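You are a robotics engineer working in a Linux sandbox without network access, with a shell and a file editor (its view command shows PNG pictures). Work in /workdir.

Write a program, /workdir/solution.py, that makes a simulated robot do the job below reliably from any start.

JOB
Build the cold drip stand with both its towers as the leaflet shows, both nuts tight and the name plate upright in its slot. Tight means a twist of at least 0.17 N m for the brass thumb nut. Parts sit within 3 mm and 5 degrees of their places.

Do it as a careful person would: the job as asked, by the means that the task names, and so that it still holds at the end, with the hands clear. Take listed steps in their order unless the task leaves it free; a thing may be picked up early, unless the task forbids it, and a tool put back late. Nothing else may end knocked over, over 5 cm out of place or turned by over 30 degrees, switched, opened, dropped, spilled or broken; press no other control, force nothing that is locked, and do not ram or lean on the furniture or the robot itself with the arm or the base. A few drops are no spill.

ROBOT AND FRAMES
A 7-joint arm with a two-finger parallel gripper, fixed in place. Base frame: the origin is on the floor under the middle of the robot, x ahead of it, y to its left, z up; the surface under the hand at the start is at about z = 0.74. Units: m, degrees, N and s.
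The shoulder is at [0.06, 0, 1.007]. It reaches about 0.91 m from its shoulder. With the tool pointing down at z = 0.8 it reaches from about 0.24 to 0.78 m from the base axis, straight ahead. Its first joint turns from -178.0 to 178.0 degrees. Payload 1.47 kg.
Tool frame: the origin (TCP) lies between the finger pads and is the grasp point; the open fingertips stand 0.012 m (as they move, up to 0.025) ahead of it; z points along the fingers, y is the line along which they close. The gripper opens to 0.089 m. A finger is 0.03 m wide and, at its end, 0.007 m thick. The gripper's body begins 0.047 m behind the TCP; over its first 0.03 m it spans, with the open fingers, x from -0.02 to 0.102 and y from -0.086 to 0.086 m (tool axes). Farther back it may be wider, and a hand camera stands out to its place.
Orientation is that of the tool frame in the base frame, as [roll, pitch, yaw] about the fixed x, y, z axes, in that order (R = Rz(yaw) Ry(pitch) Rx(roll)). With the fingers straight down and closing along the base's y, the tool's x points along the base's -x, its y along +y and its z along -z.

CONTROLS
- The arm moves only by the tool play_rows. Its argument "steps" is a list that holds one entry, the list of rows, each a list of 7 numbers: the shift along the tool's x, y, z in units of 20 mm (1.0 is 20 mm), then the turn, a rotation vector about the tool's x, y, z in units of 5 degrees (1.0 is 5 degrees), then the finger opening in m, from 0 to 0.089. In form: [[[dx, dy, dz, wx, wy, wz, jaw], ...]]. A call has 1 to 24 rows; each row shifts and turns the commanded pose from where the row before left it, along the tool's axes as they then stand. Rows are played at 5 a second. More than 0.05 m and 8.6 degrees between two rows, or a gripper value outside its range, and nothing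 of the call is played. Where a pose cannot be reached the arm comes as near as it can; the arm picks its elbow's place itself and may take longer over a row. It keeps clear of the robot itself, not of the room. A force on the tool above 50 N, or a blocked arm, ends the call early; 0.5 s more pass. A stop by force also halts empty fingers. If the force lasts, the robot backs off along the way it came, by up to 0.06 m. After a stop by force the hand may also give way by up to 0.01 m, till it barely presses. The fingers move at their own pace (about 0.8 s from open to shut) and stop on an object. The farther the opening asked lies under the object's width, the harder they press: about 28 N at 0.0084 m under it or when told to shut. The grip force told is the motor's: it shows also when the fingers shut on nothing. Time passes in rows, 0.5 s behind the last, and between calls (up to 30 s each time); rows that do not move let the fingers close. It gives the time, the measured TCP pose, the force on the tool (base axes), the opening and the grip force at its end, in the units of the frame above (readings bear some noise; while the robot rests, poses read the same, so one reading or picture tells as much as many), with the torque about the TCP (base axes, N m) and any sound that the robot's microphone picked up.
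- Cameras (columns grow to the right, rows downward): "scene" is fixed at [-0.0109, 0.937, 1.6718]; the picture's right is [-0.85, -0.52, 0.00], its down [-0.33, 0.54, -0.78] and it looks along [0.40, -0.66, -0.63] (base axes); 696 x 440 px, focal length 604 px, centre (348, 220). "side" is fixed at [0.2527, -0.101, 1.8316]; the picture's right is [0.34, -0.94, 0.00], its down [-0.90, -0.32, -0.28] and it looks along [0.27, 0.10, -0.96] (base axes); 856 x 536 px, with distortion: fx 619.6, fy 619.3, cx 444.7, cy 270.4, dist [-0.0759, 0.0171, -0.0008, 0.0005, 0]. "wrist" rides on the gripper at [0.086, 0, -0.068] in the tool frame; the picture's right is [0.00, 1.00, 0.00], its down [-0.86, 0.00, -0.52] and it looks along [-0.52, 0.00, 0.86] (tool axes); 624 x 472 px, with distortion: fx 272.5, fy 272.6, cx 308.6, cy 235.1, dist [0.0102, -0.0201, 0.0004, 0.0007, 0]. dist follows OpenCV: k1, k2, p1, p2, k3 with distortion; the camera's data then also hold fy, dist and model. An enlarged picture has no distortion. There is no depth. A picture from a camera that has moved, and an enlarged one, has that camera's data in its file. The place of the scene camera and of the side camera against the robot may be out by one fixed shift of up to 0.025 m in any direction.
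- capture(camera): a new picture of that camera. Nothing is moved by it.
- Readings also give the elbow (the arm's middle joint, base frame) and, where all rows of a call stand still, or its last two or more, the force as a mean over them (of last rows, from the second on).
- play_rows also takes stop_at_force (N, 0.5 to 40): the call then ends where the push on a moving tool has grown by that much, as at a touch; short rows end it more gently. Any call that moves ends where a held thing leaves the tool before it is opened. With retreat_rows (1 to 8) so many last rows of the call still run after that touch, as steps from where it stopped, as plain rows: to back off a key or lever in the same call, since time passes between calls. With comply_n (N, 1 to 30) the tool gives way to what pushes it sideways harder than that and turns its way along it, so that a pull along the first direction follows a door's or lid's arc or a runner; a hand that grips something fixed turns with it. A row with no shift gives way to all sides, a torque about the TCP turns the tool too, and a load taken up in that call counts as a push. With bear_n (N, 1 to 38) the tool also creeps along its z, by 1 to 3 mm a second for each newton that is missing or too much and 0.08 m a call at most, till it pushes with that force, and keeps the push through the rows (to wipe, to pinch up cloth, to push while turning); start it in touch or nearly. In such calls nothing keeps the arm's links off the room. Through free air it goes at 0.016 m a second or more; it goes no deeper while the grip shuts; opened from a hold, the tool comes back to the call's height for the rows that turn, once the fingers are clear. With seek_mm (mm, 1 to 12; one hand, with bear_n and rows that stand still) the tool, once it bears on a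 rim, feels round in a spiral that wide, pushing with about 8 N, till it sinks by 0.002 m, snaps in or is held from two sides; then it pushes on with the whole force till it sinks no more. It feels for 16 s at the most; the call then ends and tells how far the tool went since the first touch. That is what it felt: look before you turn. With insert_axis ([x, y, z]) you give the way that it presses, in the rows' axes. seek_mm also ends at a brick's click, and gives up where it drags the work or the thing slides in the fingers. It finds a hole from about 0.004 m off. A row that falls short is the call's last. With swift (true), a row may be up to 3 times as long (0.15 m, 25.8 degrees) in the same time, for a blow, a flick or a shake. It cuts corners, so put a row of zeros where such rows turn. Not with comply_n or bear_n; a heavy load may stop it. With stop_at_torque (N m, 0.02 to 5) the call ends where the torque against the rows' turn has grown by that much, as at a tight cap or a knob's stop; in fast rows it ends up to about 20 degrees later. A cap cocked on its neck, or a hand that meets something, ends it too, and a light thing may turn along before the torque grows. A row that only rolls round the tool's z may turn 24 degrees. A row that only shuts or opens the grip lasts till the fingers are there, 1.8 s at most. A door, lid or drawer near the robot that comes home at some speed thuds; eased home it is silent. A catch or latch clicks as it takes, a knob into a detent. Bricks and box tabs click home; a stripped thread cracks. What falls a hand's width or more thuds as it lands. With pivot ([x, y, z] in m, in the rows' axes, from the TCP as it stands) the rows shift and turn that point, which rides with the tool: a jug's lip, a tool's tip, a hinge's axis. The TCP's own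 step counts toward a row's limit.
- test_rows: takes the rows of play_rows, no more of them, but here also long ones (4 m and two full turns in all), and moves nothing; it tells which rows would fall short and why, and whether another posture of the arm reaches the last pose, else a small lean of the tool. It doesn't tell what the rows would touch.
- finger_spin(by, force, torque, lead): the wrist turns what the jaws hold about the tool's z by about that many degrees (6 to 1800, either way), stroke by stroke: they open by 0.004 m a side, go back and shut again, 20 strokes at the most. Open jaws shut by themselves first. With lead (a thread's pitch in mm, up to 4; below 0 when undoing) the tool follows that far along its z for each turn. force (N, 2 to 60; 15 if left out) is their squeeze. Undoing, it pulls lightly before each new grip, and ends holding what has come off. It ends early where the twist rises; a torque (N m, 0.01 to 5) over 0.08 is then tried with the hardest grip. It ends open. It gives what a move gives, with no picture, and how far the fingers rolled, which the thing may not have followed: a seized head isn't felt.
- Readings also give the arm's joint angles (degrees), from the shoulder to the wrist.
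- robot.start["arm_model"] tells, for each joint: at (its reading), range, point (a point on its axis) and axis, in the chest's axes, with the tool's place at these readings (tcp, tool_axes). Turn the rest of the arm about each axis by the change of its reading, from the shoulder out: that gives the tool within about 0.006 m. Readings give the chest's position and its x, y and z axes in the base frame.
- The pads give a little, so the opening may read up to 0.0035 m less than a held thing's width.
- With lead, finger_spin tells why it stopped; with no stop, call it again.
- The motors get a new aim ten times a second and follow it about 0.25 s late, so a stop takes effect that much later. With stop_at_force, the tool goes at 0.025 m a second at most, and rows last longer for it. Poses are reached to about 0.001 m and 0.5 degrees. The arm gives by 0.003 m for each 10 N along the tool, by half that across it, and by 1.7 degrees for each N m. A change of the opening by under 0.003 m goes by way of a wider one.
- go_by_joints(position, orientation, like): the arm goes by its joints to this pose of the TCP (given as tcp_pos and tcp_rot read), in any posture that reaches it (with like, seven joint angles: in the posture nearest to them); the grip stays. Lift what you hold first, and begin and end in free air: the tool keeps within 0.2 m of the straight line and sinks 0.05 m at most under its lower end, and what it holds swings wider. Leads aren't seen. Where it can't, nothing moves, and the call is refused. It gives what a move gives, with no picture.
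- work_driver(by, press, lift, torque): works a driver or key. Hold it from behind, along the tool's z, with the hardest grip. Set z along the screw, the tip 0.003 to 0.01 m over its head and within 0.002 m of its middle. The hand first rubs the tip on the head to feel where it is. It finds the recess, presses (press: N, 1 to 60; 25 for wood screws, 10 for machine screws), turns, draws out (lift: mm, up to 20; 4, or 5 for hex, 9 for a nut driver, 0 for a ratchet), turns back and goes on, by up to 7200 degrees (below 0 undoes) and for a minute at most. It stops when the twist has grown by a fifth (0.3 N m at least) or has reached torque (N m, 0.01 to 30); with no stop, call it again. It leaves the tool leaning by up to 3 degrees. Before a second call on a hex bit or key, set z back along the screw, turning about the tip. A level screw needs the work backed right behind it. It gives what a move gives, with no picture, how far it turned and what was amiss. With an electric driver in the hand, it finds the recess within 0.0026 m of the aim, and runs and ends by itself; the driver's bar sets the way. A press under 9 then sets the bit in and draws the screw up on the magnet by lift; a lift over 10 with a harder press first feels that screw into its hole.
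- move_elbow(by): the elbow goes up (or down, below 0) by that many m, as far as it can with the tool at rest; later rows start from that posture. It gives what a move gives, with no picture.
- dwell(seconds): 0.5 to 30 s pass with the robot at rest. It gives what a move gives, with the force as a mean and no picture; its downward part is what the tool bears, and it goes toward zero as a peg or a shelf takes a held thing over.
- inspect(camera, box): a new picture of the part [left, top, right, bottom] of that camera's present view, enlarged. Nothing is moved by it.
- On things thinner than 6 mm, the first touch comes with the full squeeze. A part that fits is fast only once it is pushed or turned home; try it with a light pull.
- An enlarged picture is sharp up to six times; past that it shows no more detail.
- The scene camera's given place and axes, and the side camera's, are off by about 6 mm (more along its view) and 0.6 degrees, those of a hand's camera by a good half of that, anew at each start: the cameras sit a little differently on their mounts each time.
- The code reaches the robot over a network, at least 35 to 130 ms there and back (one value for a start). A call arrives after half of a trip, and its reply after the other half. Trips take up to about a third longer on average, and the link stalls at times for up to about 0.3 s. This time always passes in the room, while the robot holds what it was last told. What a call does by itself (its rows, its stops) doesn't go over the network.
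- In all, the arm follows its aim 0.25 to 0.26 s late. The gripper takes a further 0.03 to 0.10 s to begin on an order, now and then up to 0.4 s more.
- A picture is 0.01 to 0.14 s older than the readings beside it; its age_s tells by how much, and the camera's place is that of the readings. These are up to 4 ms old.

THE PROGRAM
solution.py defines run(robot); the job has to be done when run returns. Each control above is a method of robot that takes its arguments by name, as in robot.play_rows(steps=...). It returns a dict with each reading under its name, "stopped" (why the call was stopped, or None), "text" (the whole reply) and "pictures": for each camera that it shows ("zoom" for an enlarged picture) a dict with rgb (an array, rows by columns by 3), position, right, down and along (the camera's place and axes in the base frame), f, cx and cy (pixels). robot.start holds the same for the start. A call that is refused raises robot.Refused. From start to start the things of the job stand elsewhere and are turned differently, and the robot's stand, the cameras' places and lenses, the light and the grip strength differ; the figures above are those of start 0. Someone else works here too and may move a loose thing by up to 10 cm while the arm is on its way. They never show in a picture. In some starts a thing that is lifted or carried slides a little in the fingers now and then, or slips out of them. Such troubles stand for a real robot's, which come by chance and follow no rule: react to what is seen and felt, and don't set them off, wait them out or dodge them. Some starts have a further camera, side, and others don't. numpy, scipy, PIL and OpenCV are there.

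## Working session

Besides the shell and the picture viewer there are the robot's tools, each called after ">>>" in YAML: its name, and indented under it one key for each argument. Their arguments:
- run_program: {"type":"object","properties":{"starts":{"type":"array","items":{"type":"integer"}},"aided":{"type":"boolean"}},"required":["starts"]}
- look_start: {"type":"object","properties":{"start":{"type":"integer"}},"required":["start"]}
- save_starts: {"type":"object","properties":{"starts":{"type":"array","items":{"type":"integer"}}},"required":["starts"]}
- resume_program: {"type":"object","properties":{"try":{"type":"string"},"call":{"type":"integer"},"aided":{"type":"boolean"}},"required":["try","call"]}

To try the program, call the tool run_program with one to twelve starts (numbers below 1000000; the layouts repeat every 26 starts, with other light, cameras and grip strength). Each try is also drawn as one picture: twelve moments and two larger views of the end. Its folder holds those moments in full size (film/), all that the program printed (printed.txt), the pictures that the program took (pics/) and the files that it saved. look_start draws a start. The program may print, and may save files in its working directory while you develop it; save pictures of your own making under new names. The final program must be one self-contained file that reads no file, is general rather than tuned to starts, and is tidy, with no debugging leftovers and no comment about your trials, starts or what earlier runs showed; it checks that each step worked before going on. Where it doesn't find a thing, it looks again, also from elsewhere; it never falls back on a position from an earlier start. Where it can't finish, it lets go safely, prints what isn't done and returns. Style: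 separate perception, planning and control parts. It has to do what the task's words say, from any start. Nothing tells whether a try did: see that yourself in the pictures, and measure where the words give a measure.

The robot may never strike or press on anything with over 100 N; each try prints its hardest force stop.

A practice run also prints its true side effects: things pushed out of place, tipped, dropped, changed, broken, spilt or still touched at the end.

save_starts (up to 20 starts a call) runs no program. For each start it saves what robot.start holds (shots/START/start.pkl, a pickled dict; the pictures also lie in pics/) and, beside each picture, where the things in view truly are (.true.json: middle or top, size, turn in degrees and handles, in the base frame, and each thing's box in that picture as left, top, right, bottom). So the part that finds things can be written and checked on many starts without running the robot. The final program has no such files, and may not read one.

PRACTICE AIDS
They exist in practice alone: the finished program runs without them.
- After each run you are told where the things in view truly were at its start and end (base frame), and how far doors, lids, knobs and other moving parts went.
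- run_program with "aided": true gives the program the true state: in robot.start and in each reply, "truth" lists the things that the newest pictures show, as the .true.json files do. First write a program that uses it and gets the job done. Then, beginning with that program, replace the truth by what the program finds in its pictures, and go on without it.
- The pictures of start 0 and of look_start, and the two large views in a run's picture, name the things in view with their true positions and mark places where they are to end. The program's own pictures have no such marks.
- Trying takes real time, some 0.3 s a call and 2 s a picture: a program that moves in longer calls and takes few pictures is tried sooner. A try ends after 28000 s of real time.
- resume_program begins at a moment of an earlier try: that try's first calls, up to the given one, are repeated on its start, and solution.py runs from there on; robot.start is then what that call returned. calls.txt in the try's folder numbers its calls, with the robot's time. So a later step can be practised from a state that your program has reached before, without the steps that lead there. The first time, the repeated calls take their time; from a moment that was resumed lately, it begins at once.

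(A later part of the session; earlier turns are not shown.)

>>> run_program:
  starts: [0,1,2,3,4,5]

```text
start 0: the program ran to its end; ended at 16 s after 18 calls; force stops 0; side effects: none; picture: runs/008_start0/film.png
truly, at the start (base frame, m): amber carafe middle [0.526, 0.249, 0.777], turned 93.0 degrees; wooden column middle [0.36, 0.401, 0.788], turned -54.0 degrees; clear brew glass middle [0.472, 0.342, 0.774], turned -94.0 degrees; steel filter basket middle [0.646, 0.209, 0.762], turned 23.0 degrees; white spreader disc middle [0.67, 0.357, 0.748], turned 82.0 degrees; black drip valve middle [0.49, 0.459, 0.754], turned -98.0 degrees; blue water tank middle [0.286, 0.305, 0.769], turned -129.0 degrees; wooden tank lid middle [0.677, 0.452, 0.752], turned 40.0 degrees; amber carafe middle [0.72, -0.318, 0.777], turned -60.0 degrees; wooden column middle [0.614, 0.102, 0.788], turned 71.0 degrees; clear brew glass middle [0.522, -0.197, 0.774], turned -138.0 degrees; steel filter basket middle [0.37, -0.404, 0.762], turned -166.0 degrees; white spreader disc middle [0.536, -0.292, 0.748], turned -97.0 degrees; black drip valve middle [0.413, -0.2, 0.754], turned -94.0 degrees; blue water tank middle [0.576, -0.436, 0.769], turned -118.0 degrees; wooden tank lid middle [0.403, -0.294, 0.752], turned -18.0 degrees
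truly, at the end (base frame, m): amber carafe middle [0.526, 0.249, 0.777], turned 93.0 degrees; wooden column middle [0.36, 0.401, 0.788], turned -54.0 degrees; clear brew glass middle [0.472, 0.342, 0.774], turned -94.0 degrees; steel filter basket middle [0.646, 0.209, 0.762], turned 23.0 degrees; white spreader disc middle [0.67, 0.357, 0.748], turned 82.0 degrees; black drip valve middle [0.49, 0.459, 0.754], turned -98.0 degrees; blue water tank middle [0.286, 0.305, 0.769], turned -129.0 degrees; wooden tank lid middle [0.677, 0.452, 0.752], turned 40.0 degrees; amber carafe middle [0.72, -0.318, 0.777], turned -60.0 degrees; wooden column middle [0.614, 0.102, 0.788], turned 71.0 degrees; clear brew glass middle [0.522, -0.197, 0.774], turned -138.0 degrees; steel filter basket middle [0.37, -0.404, 0.762], turned -166.0 degrees; white spreader disc middle [0.536, -0.292, 0.748], turned -97.0 degrees; black drip valve middle [0.413, -0.2, 0.754], turned -94.0 degrees; blue water tank middle [0.576, -0.436, 0.769], turned -118.0 degrees; wooden tank lid middle [0.403, -0.294, 0.752], turned -18.0 degrees
.8, -0.4, 62.0, 0.5] t 3.4 real 4.5 None
jgo [ 0.382  -0.1045  1.0932] err [ 0.  -1.2  0.2] rot [-0.16  0.15 -0.04] J [-17.3, -30.4, -0.5, 125.3, -0.4, 80.9, 0.2] t 5.6 real 2.0 None
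jgo [0.3628 0.1634 1.0877] err [-0.6  0.1 -0.2] rot [ 0.06 -0.11  0.04] J [27.4, -33.2, 0.8, 129.5, 0.4, 75.3, -0.4] t 7.4 real 2.0 None
jgo [0.3493 0.402  1.0794] err [-0.3 -0.4 -0.1] rot [-0.03  0.14  0.27] J [51.9, -8.9, 2.1, 112.7, 0.7, 61.3, -0.7] t 8.8 real 2.1 None
jgo [0.5956 0.4127 1.0794] err [ 0.5 -1.1  0.2] rot [-0.05  0.22  0.11] J [37.4, 30.6, 0.2, 61.3, 0.0, 73.3, -0.2] t 10.7 real 2.5 None
jgo [0.5819 0.1542 1.0794] err [0.4 0.8 0.3] rot [-0.    0.    0.24] J [19.6, 0.7, -3.1, 102.2, 0.1, 62.1, -0.3] t 13.1 real 2.0 None
jgo [ 0.5775 -0.0952  1.0794] err [0.  0.3 0.3] rot [0.21 0.06 0.08] J [5.5, -2.9, -15.6, 106.2, -0.7, 61.7, 0.5] t 14.5 real 1.7 None
jgo [ 0.5847 -0.3506  1.0794] err [0.1 0.6 0.2] rot [-0.06 -0.08  0.25] J [-32.8, 18.5, -1.2, 79.4, 0.6, 66.9, -0.5] t 16.2 real 2.2 None

start 1: the program ran to its end; ended at 18 s after 18 calls; force stops 0; side effects: none; picture: runs/008_start1/film.png
truly, at the start (base frame, m): amber carafe middle [0.471, 0.584, 0.777], turned -70.0 degrees; wooden column middle [0.37, 0.368, 0.788], turned -58.0 degrees; clear brew glass middle [0.481, 0.264, 0.774], turned -56.0 degrees; steel filter basket middle [0.287, 0.362, 0.762], turned 163.0 degrees; white spreader disc middle [0.558, 0.422, 0.748], turned 23.0 degrees; black drip valve middle [0.455, 0.36, 0.754], turned -171.0 degrees; blue water tank middle [0.695, 0.494, 0.769], turned -5.0 degrees; wooden tank lid middle [0.636, 0.247, 0.752], turned 86.0 degrees; amber carafe middle [0.718, -0.217, 0.777], turned 133.0 degrees; wooden column middle [0.395, -0.042, 0.788], turned -50.0 degrees; clear brew glass middle [0.64, -0.326, 0.774], turned -97.0 degrees; steel filter basket middle [0.587, -0.147, 0.762], turned 33.0 degrees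; white spreader disc middle [0.307, -0.264, 0.748], turned -59.0 degrees; black drip valve middle [0.289, -0.097, 0.754], turned 160.0 degrees; blue water tank middle [0.472, -0.42, 0.769], turned -92.0 degrees; wooden tank lid middle [0.563, -0.254, 0.752], turned 176.0 degrees
truly, at the end (base frame, m): amber carafe middle [0.471, 0.584, 0.777], turned -70.0 degrees; wooden column middle [0.37, 0.368, 0.788], turned -58.0 degrees; clear brew glass middle [0.481, 0.264, 0.774], turned -56.0 degrees; steel filter basket middle [0.287, 0.362, 0.762], turned 163.0 degrees; white spreader disc middle [0.558, 0.422, 0.748], turned 23.0 degrees; black drip valve middle [0.455, 0.36, 0.754], turned -171.0 degrees; blue water tank middle [0.695, 0.494, 0.769], turned -5.0 degrees; wooden tank lid middle [0.636, 0.247, 0.752], turned 86.0 degrees; amber carafe middle [0.718, -0.217, 0.777], turned 133.0 degrees; wooden column middle [0.395, -0.042, 0.788], turned -50.0 degrees; clear brew glass middle [0.64, -0.326, 0.774], turned -97.0 degrees; steel filter basket middle [0.587, -0.147, 0.762], turned 33.0 degrees; white spreader disc middle [0.307, -0.264, 0.748], turned -59.0 degrees; black drip valve middle [0.289, -0.097, 0.754], turned 160.0 degrees; blue water tank middle [0.472, -0.42, 0.769], turned -92.0 degrees; wooden tank lid middle [0.563, -0.254, 0.752], turned 176.0 degrees
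3.4, 0.0, 61.9, -0.2] t 3.9 real 4.0 None
jgo [ 0.3954 -0.0709  1.0888] err [-0.4 -0.   0.1] rot [-0.44 -0.19  0.18] J [-11.8, -32.9, 0.1, 128.8, -0.3, 76.3, 0.0] t 5.5 real 1.5 None
jgo [0.3649 0.1761 1.0809] err [-0.   0.7  0.3] rot [-0.06 -0.08  0.17] J [30.0, -36.1, 0.1, 134.2, 0.0, 68.1, -0.1] t 7.5 real 3.6 None
jgo [0.3761 0.4319 1.0794] err [-0.3  0.6  0.3] rot [-0.38  0.16 -0.02] J [49.9, -0.8, 4.0, 103.7, 0.0, 62.4, 0.1] t 9.2 real 2.3 None
jgo [0.609 0.433 1.076] err [0.2 0.2 0. ] rot [ 0.07 -0.08  0.04] J [39.2, 33.4, -1.5, 58.9, 0.9, 69.6, -0.4] t 11.8 real 2.4 None
jgo [0.6126 0.1842 1.0794] err [-0.2  1.2  0.2] rot [-0.12  0.06  0.24] J [19.1, 8.4, -0.6, 92.8, 0.0, 63.9, -0.1] t 14.2 real 2.0 None
jgo [ 0.6097 -0.067   1.0794] err [ 0.2 -0.3  0.5] rot [0.4  0.05 0.06] J [4.9, 2.7, -12.4, 99.9, 1.2, 62.6, -0.9] t 15.8 real 1.3 None
jgo [ 0.618  -0.3221  1.0794] err [-0.2  0.4  0.5] rot [ 0.17 -0.1   0.15] J [-29.1, 21.8, -1.2, 74.6, 0.7, 68.5, -0.5] t 17.7 real 2.3 None

start 2: the program ran to its end; ended at 17 s after 18 calls; force stops 0; side effects: none; picture: runs/008_start2/film.png
truly, at the start (base frame, m): amber carafe middle [0.159, 0.426, 0.777], turned 153.0 degrees; wooden column middle [0.353, 0.772, 0.788], turned 90.0 degrees; clear brew glass middle [0.276, 0.824, 0.774], turned -16.0 degrees; steel filter basket middle [0.108, 0.538, 0.762], turned 20.0 degrees; white spreader disc middle [0.019, 0.634, 0.748], turned -92.0 degrees; black drip valve middle [0.231, 0.569, 0.754], turned -1.0 degrees; blue water tank middle [0.101, 0.703, 0.769], turned 100.0 degrees; wooden tank lid middle [0.376, 0.59, 0.752], turned -123.0 degrees; amber carafe middle [0.61, 0.335, 0.777], turned 0.0 degrees; wooden column middle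 [0.456, 0.181, 0.788], turned -55.0 degrees; clear brew glass middle [0.376, 0.255, 0.774], turned -146.0 degrees; steel filter basket middle [0.74, 0.04, 0.762], turned -21.0 degrees; white spreader disc middle [0.508, 0.005, 0.748], turned -74.0 degrees; black drip valve middle [0.631, 0.105, 0.754], turned 20.0 degrees; blue water tank middle [0.48, 0.101, 0.769], turned -141.0 degrees; wooden tank lid middle [0.783, 0.288, 0.752], turned 34.0 degrees
truly, at the end (base frame, m): amber carafe middle [0.159, 0.426, 0.777], turned 153.0 degrees; wooden column middle [0.353, 0.772, 0.788], turned 90.0 degrees; clear brew glass middle [0.276, 0.824, 0.774], turned -16.0 degrees; steel filter basket middle [0.108, 0.538, 0.762], turned 20.0 degrees; white spreader disc middle [0.019, 0.634, 0.748], turned -92.0 degrees; black drip valve middle [0.231, 0.569, 0.754], turned -1.0 degrees; blue water tank middle [0.101, 0.703, 0.769], turned 100.0 degrees; wooden tank lid middle [0.376, 0.59, 0.752], turned -123.0 degrees; amber carafe middle [0.61, 0.335, 0.777], turned 0.0 degrees; wooden column middle [0.456, 0.181, 0.788], turned -55.0 degrees; clear brew glass middle [0.376, 0.255, 0.774], turned -146.0 degrees; steel filter basket middle [0.74, 0.04, 0.762], turned -21.0 degrees; white spreader disc middle [0.508, 0.005, 0.748], turned -74.0 degrees; black drip valve middle [0.631, 0.105, 0.754], turned 20.0 degrees; blue water tank middle [0.48, 0.101, 0.769], turned -141.0 degrees; wooden tank lid middle [0.783, 0.288, 0.752], turned 34.0 degrees
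-2.4, 110.2, -0.1, 60.9, 0.0] t 3.7 real 4.8 None
jgo [0.3797 0.1835 1.0794] err [-0.2 -0.1 -0.2] rot [ 0.08  0.05 -0.03] J [30.0, -33.9, -0.1, 133.7, 0.0, 65.2, 0.1] t 5.3 real 1.6 None
jgo [0.2127 0.3538 1.0794] err [-0.5  0.6  0.3] rot [-0.04 -0.09 -0.19] J [65.7, -30.4, 0.9, 131.2, 0.3, 64.2, 0.0] t 7.2 real 1.9 None
jgo [0.0428 0.5464 1.0794] err [-1.   0.9  0.5] rot [-0.2   0.09 -0.08] J [85.5, 1.4, 6.5, 101.3, -0.1, 62.5, 0.3] t 8.8 real 2.1 None
jgo [0.2029 0.6911 1.072 ] err [ 0.3 -0.2 -0.2] rot [-0.11  0.02  0.18] J [76.8, 30.6, 2.2, 65.7, -1.3, 61.9, 0.4] t 10.4 real 1.5 None
jgo [0.3885 0.5418 1.0794] err [-1.2  0.6 -1.1] rot [0.1  0.17 0.18] J [57.6, 19.4, 1.5, 78.3, -0.4, 67.4, 0.2] t 12.6 real 1.8 None
jgo [0.567  0.3619 1.0794] err [-0.8  0.8 -0.9] rot [ 0.    0.   -0.12] J [36.2, 16.9, -0.7, 81.8, 0.1, 66.4, 0.2] t 14.1 real 1.4 None
jgo [0.736  0.1801 1.0757] err [-1.3  1.1  1. ] rot [-0.03  0.12 -0.12] J [14.7, 33.1, 0.7, 59.3, -0.6, 69.4, 0.5] t 16.4 real 2.4 None

start 3: the program ran to its end; ended at 17 s after 18 calls; force stops 0; side effects: none; picture: runs/008_start3/film.png
truly, at the start (base frame, m): amber carafe middle [0.253, 0.382, 0.777], turned 116.0 degrees; wooden column middle [0.452, 0.516, 0.788], turned 149.0 degrees; clear brew glass middle [0.366, 0.555, 0.774], turned -108.0 degrees; steel filter basket middle [0.172, 0.436, 0.762], turned 31.0 degrees; white spreader disc middle [0.501, 0.457, 0.748], turned 45.0 degrees; black drip valve middle [0.062, 0.604, 0.754], turned 9.0 degrees; blue water tank middle [0.201, 0.545, 0.769], turned 47.0 degrees; wooden tank lid middle [0.353, 0.721, 0.752], turned 35.0 degrees; amber carafe middle [0.618, 0.17, 0.777], turned -31.0 degrees; wooden column middle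 [0.605, 0.353, 0.788], turned -33.0 degrees; clear brew glass middle [0.894, 0.234, 0.774], turned 161.0 degrees; steel filter basket middle [0.667, 0.07, 0.762], turned 32.0 degrees; white spreader disc middle [0.347, 0.266, 0.748], turned -4.0 degrees; black drip valve middle [0.465, 0.055, 0.754], turned 48.0 degrees; blue water tank middle [0.723, 0.148, 0.769], turned 46.0 degrees; wooden tank lid middle [0.611, -0.037, 0.752], turned -163.0 degrees
truly, at the end (base frame, m): amber carafe middle [0.253, 0.382, 0.777], turned 116.0 degrees; wooden column middle [0.452, 0.516, 0.788], turned 149.0 degrees; clear brew glass middle [0.366, 0.555, 0.774], turned -108.0 degrees; steel filter basket middle [0.172, 0.436, 0.762], turned 31.0 degrees; white spreader disc middle [0.501, 0.457, 0.748], turned 45.0 degrees; black drip valve middle [0.062, 0.604, 0.754], turned 9.0 degrees; blue water tank middle [0.201, 0.545, 0.769], turned 47.0 degrees; wooden tank lid middle [0.353, 0.721, 0.752], turned 35.0 degrees; amber carafe middle [0.618, 0.17, 0.777], turned -31.0 degrees; wooden column middle [0.605, 0.353, 0.788], turned -33.0 degrees; clear brew glass middle [0.894, 0.234, 0.774], turned 161.0 degrees; steel filter basket middle [0.667, 0.07, 0.762], turned 32.0 degrees; white spreader disc middle [0.347, 0.266, 0.748], turned -4.0 degrees; black drip valve middle [0.465, 0.055, 0.754], turned 48.0 degrees; blue water tank middle [0.723, 0.148, 0.769], turned 46.0 degrees; wooden tank lid middle [0.611, -0.037, 0.752], turned -163.0 degrees
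0.1, 89.3, 0.0, 64.7, 0.2] t 3.6 real 4.2 None
jgo [0.4526 0.0913 1.0794] err [-0.  -0.1 -0.2] rot [ 0.02 -0.1   0.01] J [12.7, -26.8, 0.3, 128.6, 0.2, 63.1, -0.2] t 6.1 real 2.1 None
jgo [0.2867 0.2666 1.0826] err [ 0.1  0.  -0. ] rot [ 0.14 -0.37  0.24] J [48.2, -35.6, 1.1, 133.2, 0.6, 69.8, -0.8] t 7.7 real 2.7 None
jgo [0.1128 0.4369 1.0794] err [ 0.4 -0.1  0.8] rot [-0.23 -0.26  0.22] J [80.5, -19.4, 2.3, 122.4, 0.7, 62.2, -0.8] t 9.2 real 2.8 None
jgo [0.2825 0.6241 1.0794] err [ 1.4 -0.4  0.2] rot [0.06 0.18 0.37] J [71.1, 26.6, -1.4, 67.5, 1.0, 70.9, -1.0] t 11.2 real 3.6 None
jgo [0.4584 0.4393 1.0794] err [-0.8  0.3  0.3] rot [-0.13 -0.14  0.15] J [50.3, 10.5, -2.6, 90.2, 0.4, 64.4, -0.3] t 13.4 real 1.9 None
jgo [0.6406 0.2629 1.0794] err [ 0.1 -0.   0.3] rot [-0.13  0.05  0.21] J [24.3, 20.3, 0.1, 76.7, 0.0, 68.1, -0.2] t 15.1 real 2.2 None
jgo [0.7685 0.0778 1.0685] err [-0.8 -0.5  0.2] rot [ 0.07  0.21 -0.02] J [6.2, 28.3, 0.0, 71.6, 0.1, 54.3, 0.0] t 16.7 real 1.4 None

start 4: the program ran to its end; ended at 16 s after 18 calls; force stops 0; side effects: none; picture: runs/008_start4/film.png
truly, at the start (base frame, m): amber carafe middle [0.286, 0.654, 0.777], turned -145.0 degrees; wooden column middle [0.133, 0.673, 0.788], turned 31.0 degrees; clear brew glass middle [0.433, 0.514, 0.774], turned -6.0 degrees; steel filter basket middle [0.2, 0.472, 0.762], turned -140.0 degrees; white spreader disc middle [0.143, 0.563, 0.748], turned 161.0 degrees; black drip valve middle [-0.042, 0.553, 0.754], turned 38.0 degrees; blue water tank middle [0.064, 0.484, 0.769], turned 38.0 degrees; wooden tank lid middle [0.133, 0.384, 0.752], turned 66.0 degrees; amber carafe middle [0.576, 0.372, 0.777], turned 140.0 degrees; wooden column middle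 [0.424, 0.175, 0.788], turned 116.0 degrees; clear brew glass middle [0.669, 0.227, 0.774], turned 46.0 degrees; steel filter basket middle [0.438, 0.046, 0.762], turned 125.0 degrees; white spreader disc middle [0.694, 0.014, 0.748], turned -35.0 degrees; black drip valve middle [0.571, 0.122, 0.754], turned -158.0 degrees; blue water tank middle [0.729, 0.308, 0.769], turned 55.0 degrees; wooden tank lid middle [0.742, 0.161, 0.752], turned 151.0 degrees
truly, at the end (base frame, m): amber carafe middle [0.286, 0.654, 0.777], turned -145.0 degrees; wooden column middle [0.133, 0.673, 0.788], turned 31.0 degrees; clear brew glass middle [0.433, 0.514, 0.774], turned -6.0 degrees; steel filter basket middle [0.2, 0.472, 0.762], turned -140.0 degrees; white spreader disc middle [0.143, 0.563, 0.748], turned 161.0 degrees; black drip valve middle [-0.042, 0.553, 0.754], turned 38.0 degrees; blue water tank middle [0.064, 0.484, 0.769], turned 38.0 degrees; wooden tank lid middle [0.133, 0.384, 0.752], turned 66.0 degrees; amber carafe middle [0.576, 0.372, 0.777], turned 140.0 degrees; wooden column middle [0.424, 0.175, 0.788], turned 116.0 degrees; clear brew glass middle [0.669, 0.227, 0.774], turned 46.0 degrees; steel filter basket middle [0.438, 0.046, 0.762], turned 125.0 degrees; white spreader disc middle [0.694, 0.014, 0.748], turned -35.0 degrees; black drip valve middle [0.571, 0.122, 0.754], turned -158.0 degrees; blue water tank middle [0.729, 0.308, 0.769], turned 55.0 degrees; wooden tank lid middle [0.742, 0.161, 0.752], turned 151.0 degrees
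 109.4, -0.4, 61.6, 0.4] t 3.5 real 3.8 None
jgo [0.3792 0.1648 1.0794] err [ 0.2  0.3 -0.4] rot [-0.04 -0.13 -0.04] J [26.7, -35.8, 0.5, 134.9, 0.3, 65.8, -0.2] t 5.7 real 2.1 None
jgo [0.2112 0.332  1.0794] err [-0.6  0.6  0.2] rot [-0.07 -0.39  0.08] J [64.1, -34.6, 1.3, 134.1, 0.5, 65.4, -0.5] t 7.2 real 1.9 None
jgo [0.0416 0.5229 1.0794] err [-1.1  0.9  0. ] rot [-0.2  -0.01  0.28] J [88.1, -3.2, 3.9, 106.5, 0.3, 61.8, -0.4] t 8.6 real 2.1 None
jgo [0.2037 0.6859 1.075 ] err [-0.1 -0.4  0.8] rot [-0.08 -0.18  0.26] J [78.3, 32.5, -0.2, 60.7, 0.0, 67.8, -0.3] t 11.1 real 3.1 None
jgo [0.3863 0.521  1.0794] err [-0.8  1.  -0.3] rot [ 0.02  0.22 -0.09] J [57.3, 15.3, 0.8, 83.8, -0.1, 66.0, 0.2] t 13.2 real 2.0 None
jgo [0.5659 0.3431 1.0794] err [-0.5  0.2  0.3] rot [-0.11  0.17  0.06] J [34.5, 14.4, -0.4, 84.9, 0.1, 65.8, -0.1] t 14.6 real 1.7 None
jgo [0.7393 0.1638 1.0762] err [-0.8 -0.3 -0.6] rot [0.29 0.01 0.13] J [14.0, 33.3, -0.9, 59.0, 0.9, 69.9, -0.6] t 16.1 real 1.6 None

start 5: the program ran to its end; ended at 17 s after 18 calls; force stops 0; side effects: none; picture: runs/008_start5/film.png
truly, at the start (base frame, m): amber carafe middle [0.348, 0.423, 0.777], turned -127.0 degrees; wooden column middle [0.212, 0.595, 0.788], turned -125.0 degrees; clear brew glass middle [0.179, 0.503, 0.774], turned -174.0 degrees; steel filter basket middle [0.303, 0.553, 0.762], turned -86.0 degrees; white spreader disc middle [0.273, 0.39, 0.748], turned -153.0 degrees; black drip valve middle [0.338, 0.678, 0.754], turned -116.0 degrees; blue water tank middle [0.515, 0.553, 0.769], turned -32.0 degrees; wooden tank lid middle [0.403, 0.521, 0.752], turned 140.0 degrees; amber carafe middle [0.765, 0.312, 0.777], turned 101.0 degrees; wooden column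 middle [0.473, 0.215, 0.788], turned -66.0 degrees; clear brew glass middle [0.797, 0.079, 0.774], turned 137.0 degrees; steel filter basket middle [0.389, 0.274, 0.762], turned -83.0 degrees; white spreader disc middle [0.575, 0.12, 0.748], turned -78.0 degrees; black drip valve middle [0.471, 0.1, 0.754], turned 107.0 degrees; blue water tank middle [0.674, 0.191, 0.769], turned -150.0 degrees; wooden tank lid middle [0.781, -0.033, 0.752], turned -41.0 degrees
truly, at the end (base frame, m): amber carafe middle [0.348, 0.423, 0.777], turned -127.0 degrees; clear brew glass middle [0.179, 0.503, 0.774], turned -174.0 degrees; steel filter basket middle [0.303, 0.553, 0.762], turned -86.0 degrees; white spreader disc middle [0.273, 0.39, 0.748], turned -153.0 degrees; black drip valve middle [0.338, 0.678, 0.754], turned -116.0 degrees; blue water tank middle [0.515, 0.553, 0.769], turned -32.0 degrees; wooden tank lid middle [0.403, 0.521, 0.752], turned 140.0 degrees; amber carafe middle [0.765, 0.312, 0.777], turned 101.0 degrees; wooden column middle [0.473, 0.215, 0.788], turned -66.0 degrees; clear brew glass middle [0.797, 0.079, 0.774], turned 137.0 degrees; steel filter basket middle [0.389, 0.274, 0.762], turned -83.0 degrees; white spreader disc middle [0.575, 0.12, 0.748], turned -78.0 degrees; black drip valve middle [0.471, 0.1, 0.754], turned 107.0 degrees; blue water tank middle [0.674, 0.191, 0.769], turned -150.0 degrees; wooden tank lid middle [0.781, -0.033, 0.752], turned -41.0 degrees; wooden bridge middle [0.117, 0.409, 0.746], turned 140.0 degrees
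 78.4, 0.7, 67.6, -0.7] t 3.3 real 3.7 None
jgo [0.4919 0.1276 1.0794] err [-1.  -0.2  0. ] rot [ 0.12 -0.07  0.27] J [15.7, -17.8, 0.6, 121.2, 0.5, 61.5, -0.6] t 5.2 real 2.1 None
jgo [0.311  0.2913 1.0794] err [-0.4  0.2 -0.3] rot [ 0.03 -0.28  0.  ] J [47.9, -30.6, 1.2, 131.5, 0.6, 64.0, -0.5] t 6.7 real 1.8 None
jgo [0.1417 0.4712 1.0794] err [ 1.3 -0.4 -0.3] rot [ 0.    0.   -0.26] J [77.7, -12.1, 2.1, 115.9, 0.5, 61.2, -0.3] t 9.0 real 2.2 None
jgo [0.307  0.6517 1.0775] err [-0.1 -0.1  0.6] rot [0.02 0.09 0.09] J [69.6, 34.8, -0.7, 55.7, 0.7, 72.9, -0.3] t 11.8 real 3.0 None
jgo [0.4909 0.4789 1.0794] err [ 0.8 -1.1  0.4] rot [-0.07  0.07 -0.12] J [47.4, 21.9, 0.7, 74.4, -0.2, 68.7, 0.1] t 13.2 real 1.4 None
jgo [0.6769 0.3038 1.0794] err [ 1.1 -1.3  0.6] rot [-0.18  0.14 -0.04] J [26.3, 34.6, -0.3, 54.8, 0.1, 75.8, -0.2] t 14.7 real 1.3 None
jgo [0.774  0.1123 1.0644] err [0.1 1.  0.6] rot [-0.02  0.14  0.36] J [-15.4, 30.4, 33.6, 76.8, -23.0, 46.7, 11.9] t 16.6 real 1.8 None
```

```bash
cd /workdir; ls runs; grep -h REFUSED runs/*/printed.txt; cat runs/$(ls runs | tail -1)/printed.txt | head -8 | cut -c1-170
```

```text
003_start0
004_start17
005_start0
006_start0
007_start0
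008_start0
008_start1
008_start2
008_start3
008_start4
008_start5
jgo [ 0.6903 -0.0441  1.0794] err [ 0.4 -0.8  0.4] rot [0.1  0.09 0.33] J [-3.2, 19.1, -1.2, 78.4, 0.7, 67.6, -0.7] t 3.3 real 3.7 None
jgo [0.4919 0.1276 1.0794] err [-1.  -0.2  0. ] rot [ 0.12 -0.07  0.27] J [15.7, -17.8, 0.6, 121.2, 0.5, 61.5, -0.6] t 5.2 real 2.1 None
jgo [0.311  0.2913 1.0794] err [-0.4  0.2 -0.3] rot [ 0.03 -0.28  0.  ] J [47.9, -30.6, 1.2, 131.5, 0.6, 64.0, -0.5] t 6.7 real 1.8 None
jgo [0.1417 0.4712 1.0794] err [ 1.3 -0.4 -0.3] rot [ 0.    0.   -0.26] J [77.7, -12.1, 2.1, 115.9, 0.5, 61.2, -0.3] t 9.0 real 2.2 None
jgo [0.307  0.6517 1.0775] err [-0.1 -0.1  0.6] rot [0.02 0.09 0.09] J [69.6, 34.8, -0.7, 55.7, 0.7, 72.9, -0.3] t 11.8 real 3.0 None
jgo [0.4909 0.4789 1.0794] err [ 0.8 -1.1  0.4] rot [-0.07  0.07 -0.12] J [47.4, 21.9, 0.7, 74.4, -0.2, 68.7, 0.1] t 13.2 real 1.4 None
jgo [0.6769 0.3038 1.0794] err [ 1.1 -1.3  0.6] rot [-0.18  0.14 -0.04] J [26.3, 34.6, -0.3, 54.8, 0.1, 75.8, -0.2] t 14.7 real 1.3 None
jgo [0.774  0.1123 1.0644] err [0.1 1.  0.6] rot [-0.02  0.14  0.36] J [-15.4, 30.4, 33.6, 76.8, -23.0, 46.7, 11.9] t 16.6 real 1.8 None
```

```bash
cd /workdir
python3 - <<'EOF'
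import pickle,numpy as np
from PIL import Image
S=pickle.load(open('runs/008_start3/shots.pkl','rb'))['shots']
S2=pickle.load(open('runs/008_start5/shots.pkl','rb'))['shots']
L=[S[i] for i in (0,1,2,3,4,5,6,7,9)]+[S2[i] for i in (2,5,9)]
M=Image.new('RGB',(624*3,472*4))
for k,s in enumerate(L): M.paste(Image.fromarray(s['rgb']),((k%3)*624,(k//3)*472))
M.save('pics/a.png')
EOF
```

```text
(no output)
```

View /workdir/pics/a.png

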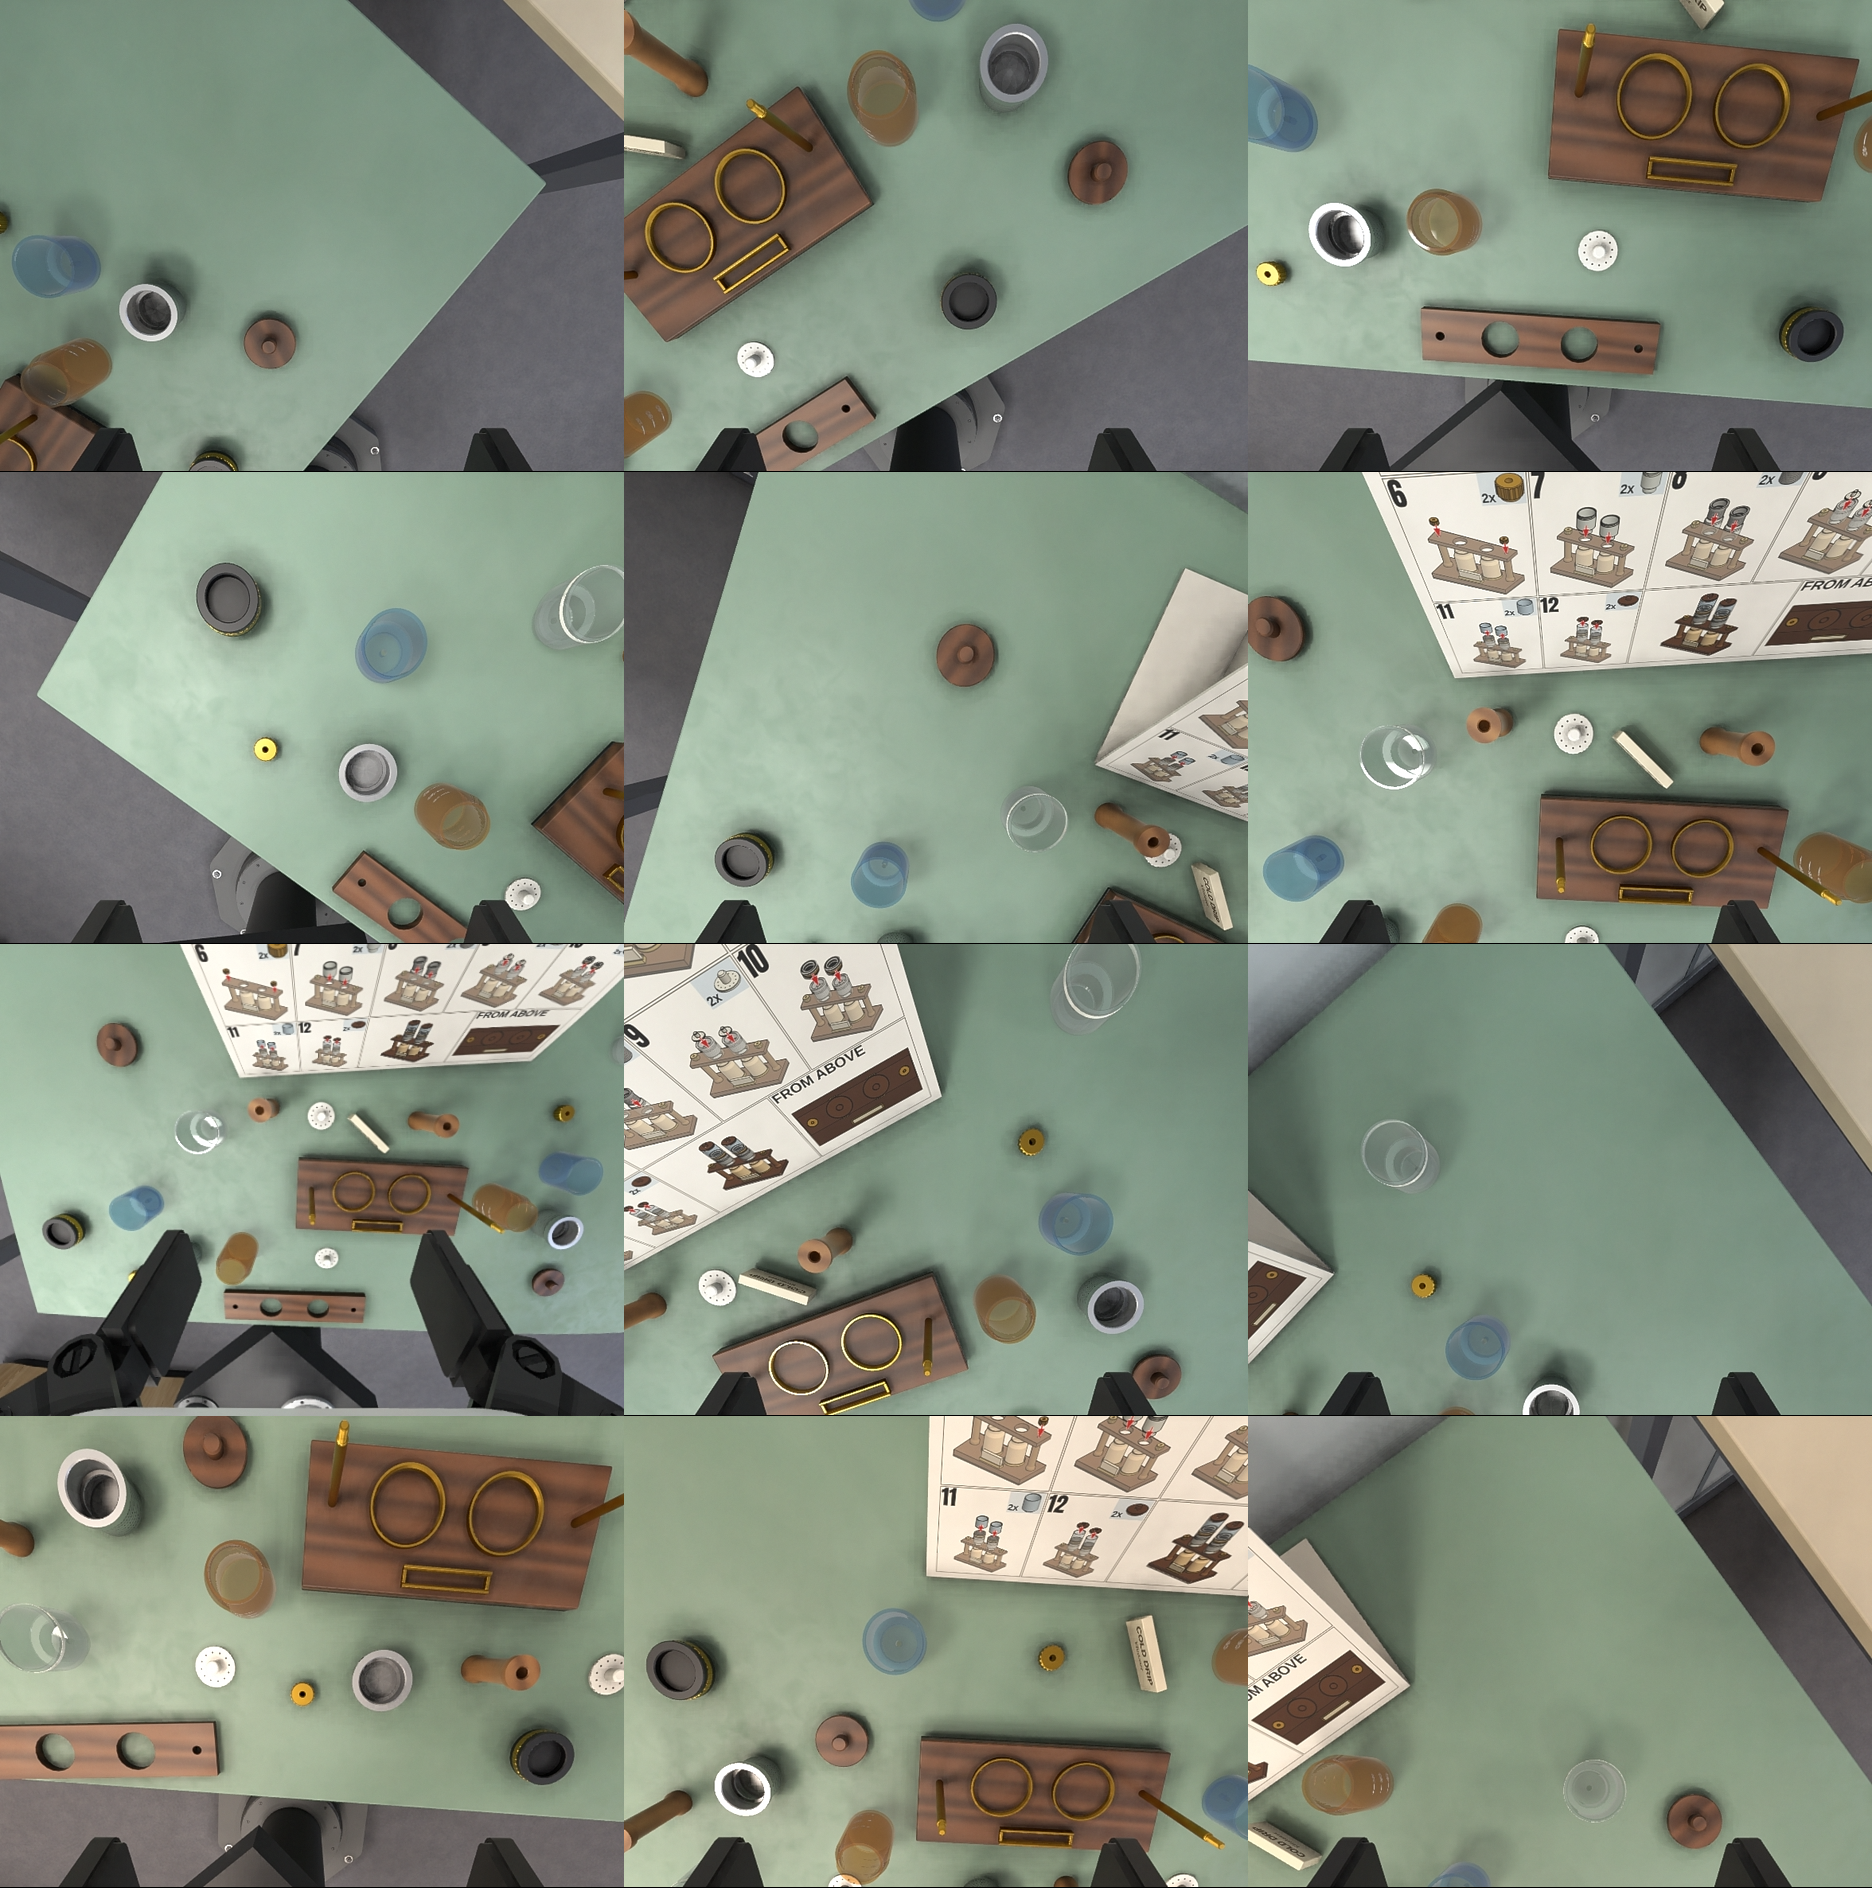

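```bash
cd /workdir; cat > dev/m7.py <<'EOF'
import json,numpy as np,cv2,pickle
from PIL import Image
def load(f):
    d={k:np.array(v) if isinstance(v,list) else v for k,v in json.load(open(f+'.json')).items()}; d['rgb']=np.array(Image.open(f+'.png').convert('RGB')); return d
def ray(s,uv):
    d=s['right']*(uv[0]-s['cx']+.5)/s['f']+s['down']*(uv[1]-s['cy']+.5)/s['f']+s['along']; return s['position'],d/np.linalg.norm(d)
def back(s,uv,z):
    C,d=ray(s,uv); return C+d*(z-C[2])/d[2]
def tri(obs):
    A=0;b=0
    for s,uv in obs:
        C,d=ray(s,uv); M=np.eye(3)-np.outer(d,d); A=A+M; b=b+M@C
    return np.linalg.solve(A,b)
P='runs/003_start0/pics/'
a=load(P+'001_zoom'); sc=load(P+'000_scene')
L=[tri([(a,u),(sc,v)]) for u,v in (((120,366),(250,261)),((595,519),(347,172)),((735,191),(298,68)),((153,18),(183,136)))]
print(np.round(L,3)); print([np.linalg.norm(L[i]-L[i-1]).round(3) for i in range(4)], back(sc,(183,229),.74),back(sc,(250,261),.74),back(sc,(347,172),.74))
s=load(P+'020_zoom')
f0=back(s,(213,248),.74); f1=back(s,(503,355),.74); f2=back(s,(520,330),.74); print('plate',np.linalg.norm(f1-f0),np.linalg.norm(f2-f1))
C,d=ray(s,(503,262)); t=np.linalg.norm((f1-C)[:2])/np.linalg.norm(d[:2]); print((C+t*d)[2]-.74)
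ims=[]
for f,items in (('021',((.472,.342,.808,(264,93)),(.36,.401,.836,(380,224)),(.49,.459,.769,(104,273)),(.286,.305,.798,(605,202)))),('022',((.526,.249,.815,(583,144)),(.646,.209,.784,(448,58)),(.67,.357,.757,(243,246)),(.677,.452,.764,(101,350))))):
    s=load(P+f+'_zoom')
    for x,y,z,uv in items:
        c=back(s,uv,z); v=c-s['position']; v[2]=0; v/=np.linalg.norm(v); e=np.array([v[1],-v[0],0])
        X,Y=np.meshgrid(np.arange(-.04,.04,.0002),np.arange(.135,-.04,-.0002))
        d=np.array([c[0],c[1],.74])+X[...,None]*e+Y[...,None]*[0,0,1]-s['position']; w=d@s['along']
        im=cv2.remap(s['rgb'],(s['f']*(d@s['right'])/w+s['cx']-.5).astype('f4'),(s['f']*(d@s['down'])/w+s['cy']-.5).astype('f4'),cv2.INTER_CUBIC)
        im=np.clip((im.astype('f4')-10)*1.9,0,255).astype('u1')
        for k in range(0,11):
            for xx in (60,340): im[675-k*50,xx-25:xx+25:3]=(255,0,0)
        ims.append(im[:875,:400])
cv2.imwrite('pics/a.png',np.vstack([np.hstack(ims[:4])[90:830],np.hstack(ims[4:])[150:830]])[...,::-1])
EOF
python3 dev/m7.py
```

```text
[[ 0.69   0.21   0.752]
 [ 0.697 -0.212  0.741]
 [ 0.84  -0.209  1.011]
 [ 0.83   0.206  1.028]]
[np.float64(0.31), np.float64(0.422), np.float64(0.306), np.float64(0.415)] [0.90279461 0.19603383 0.74      ] [0.69550853 0.20073572 0.74      ] [ 0.69220812 -0.21282505  0.74      ]
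plate 0.07199075067008566 0.00798183030922434
0.03136700133793613
```

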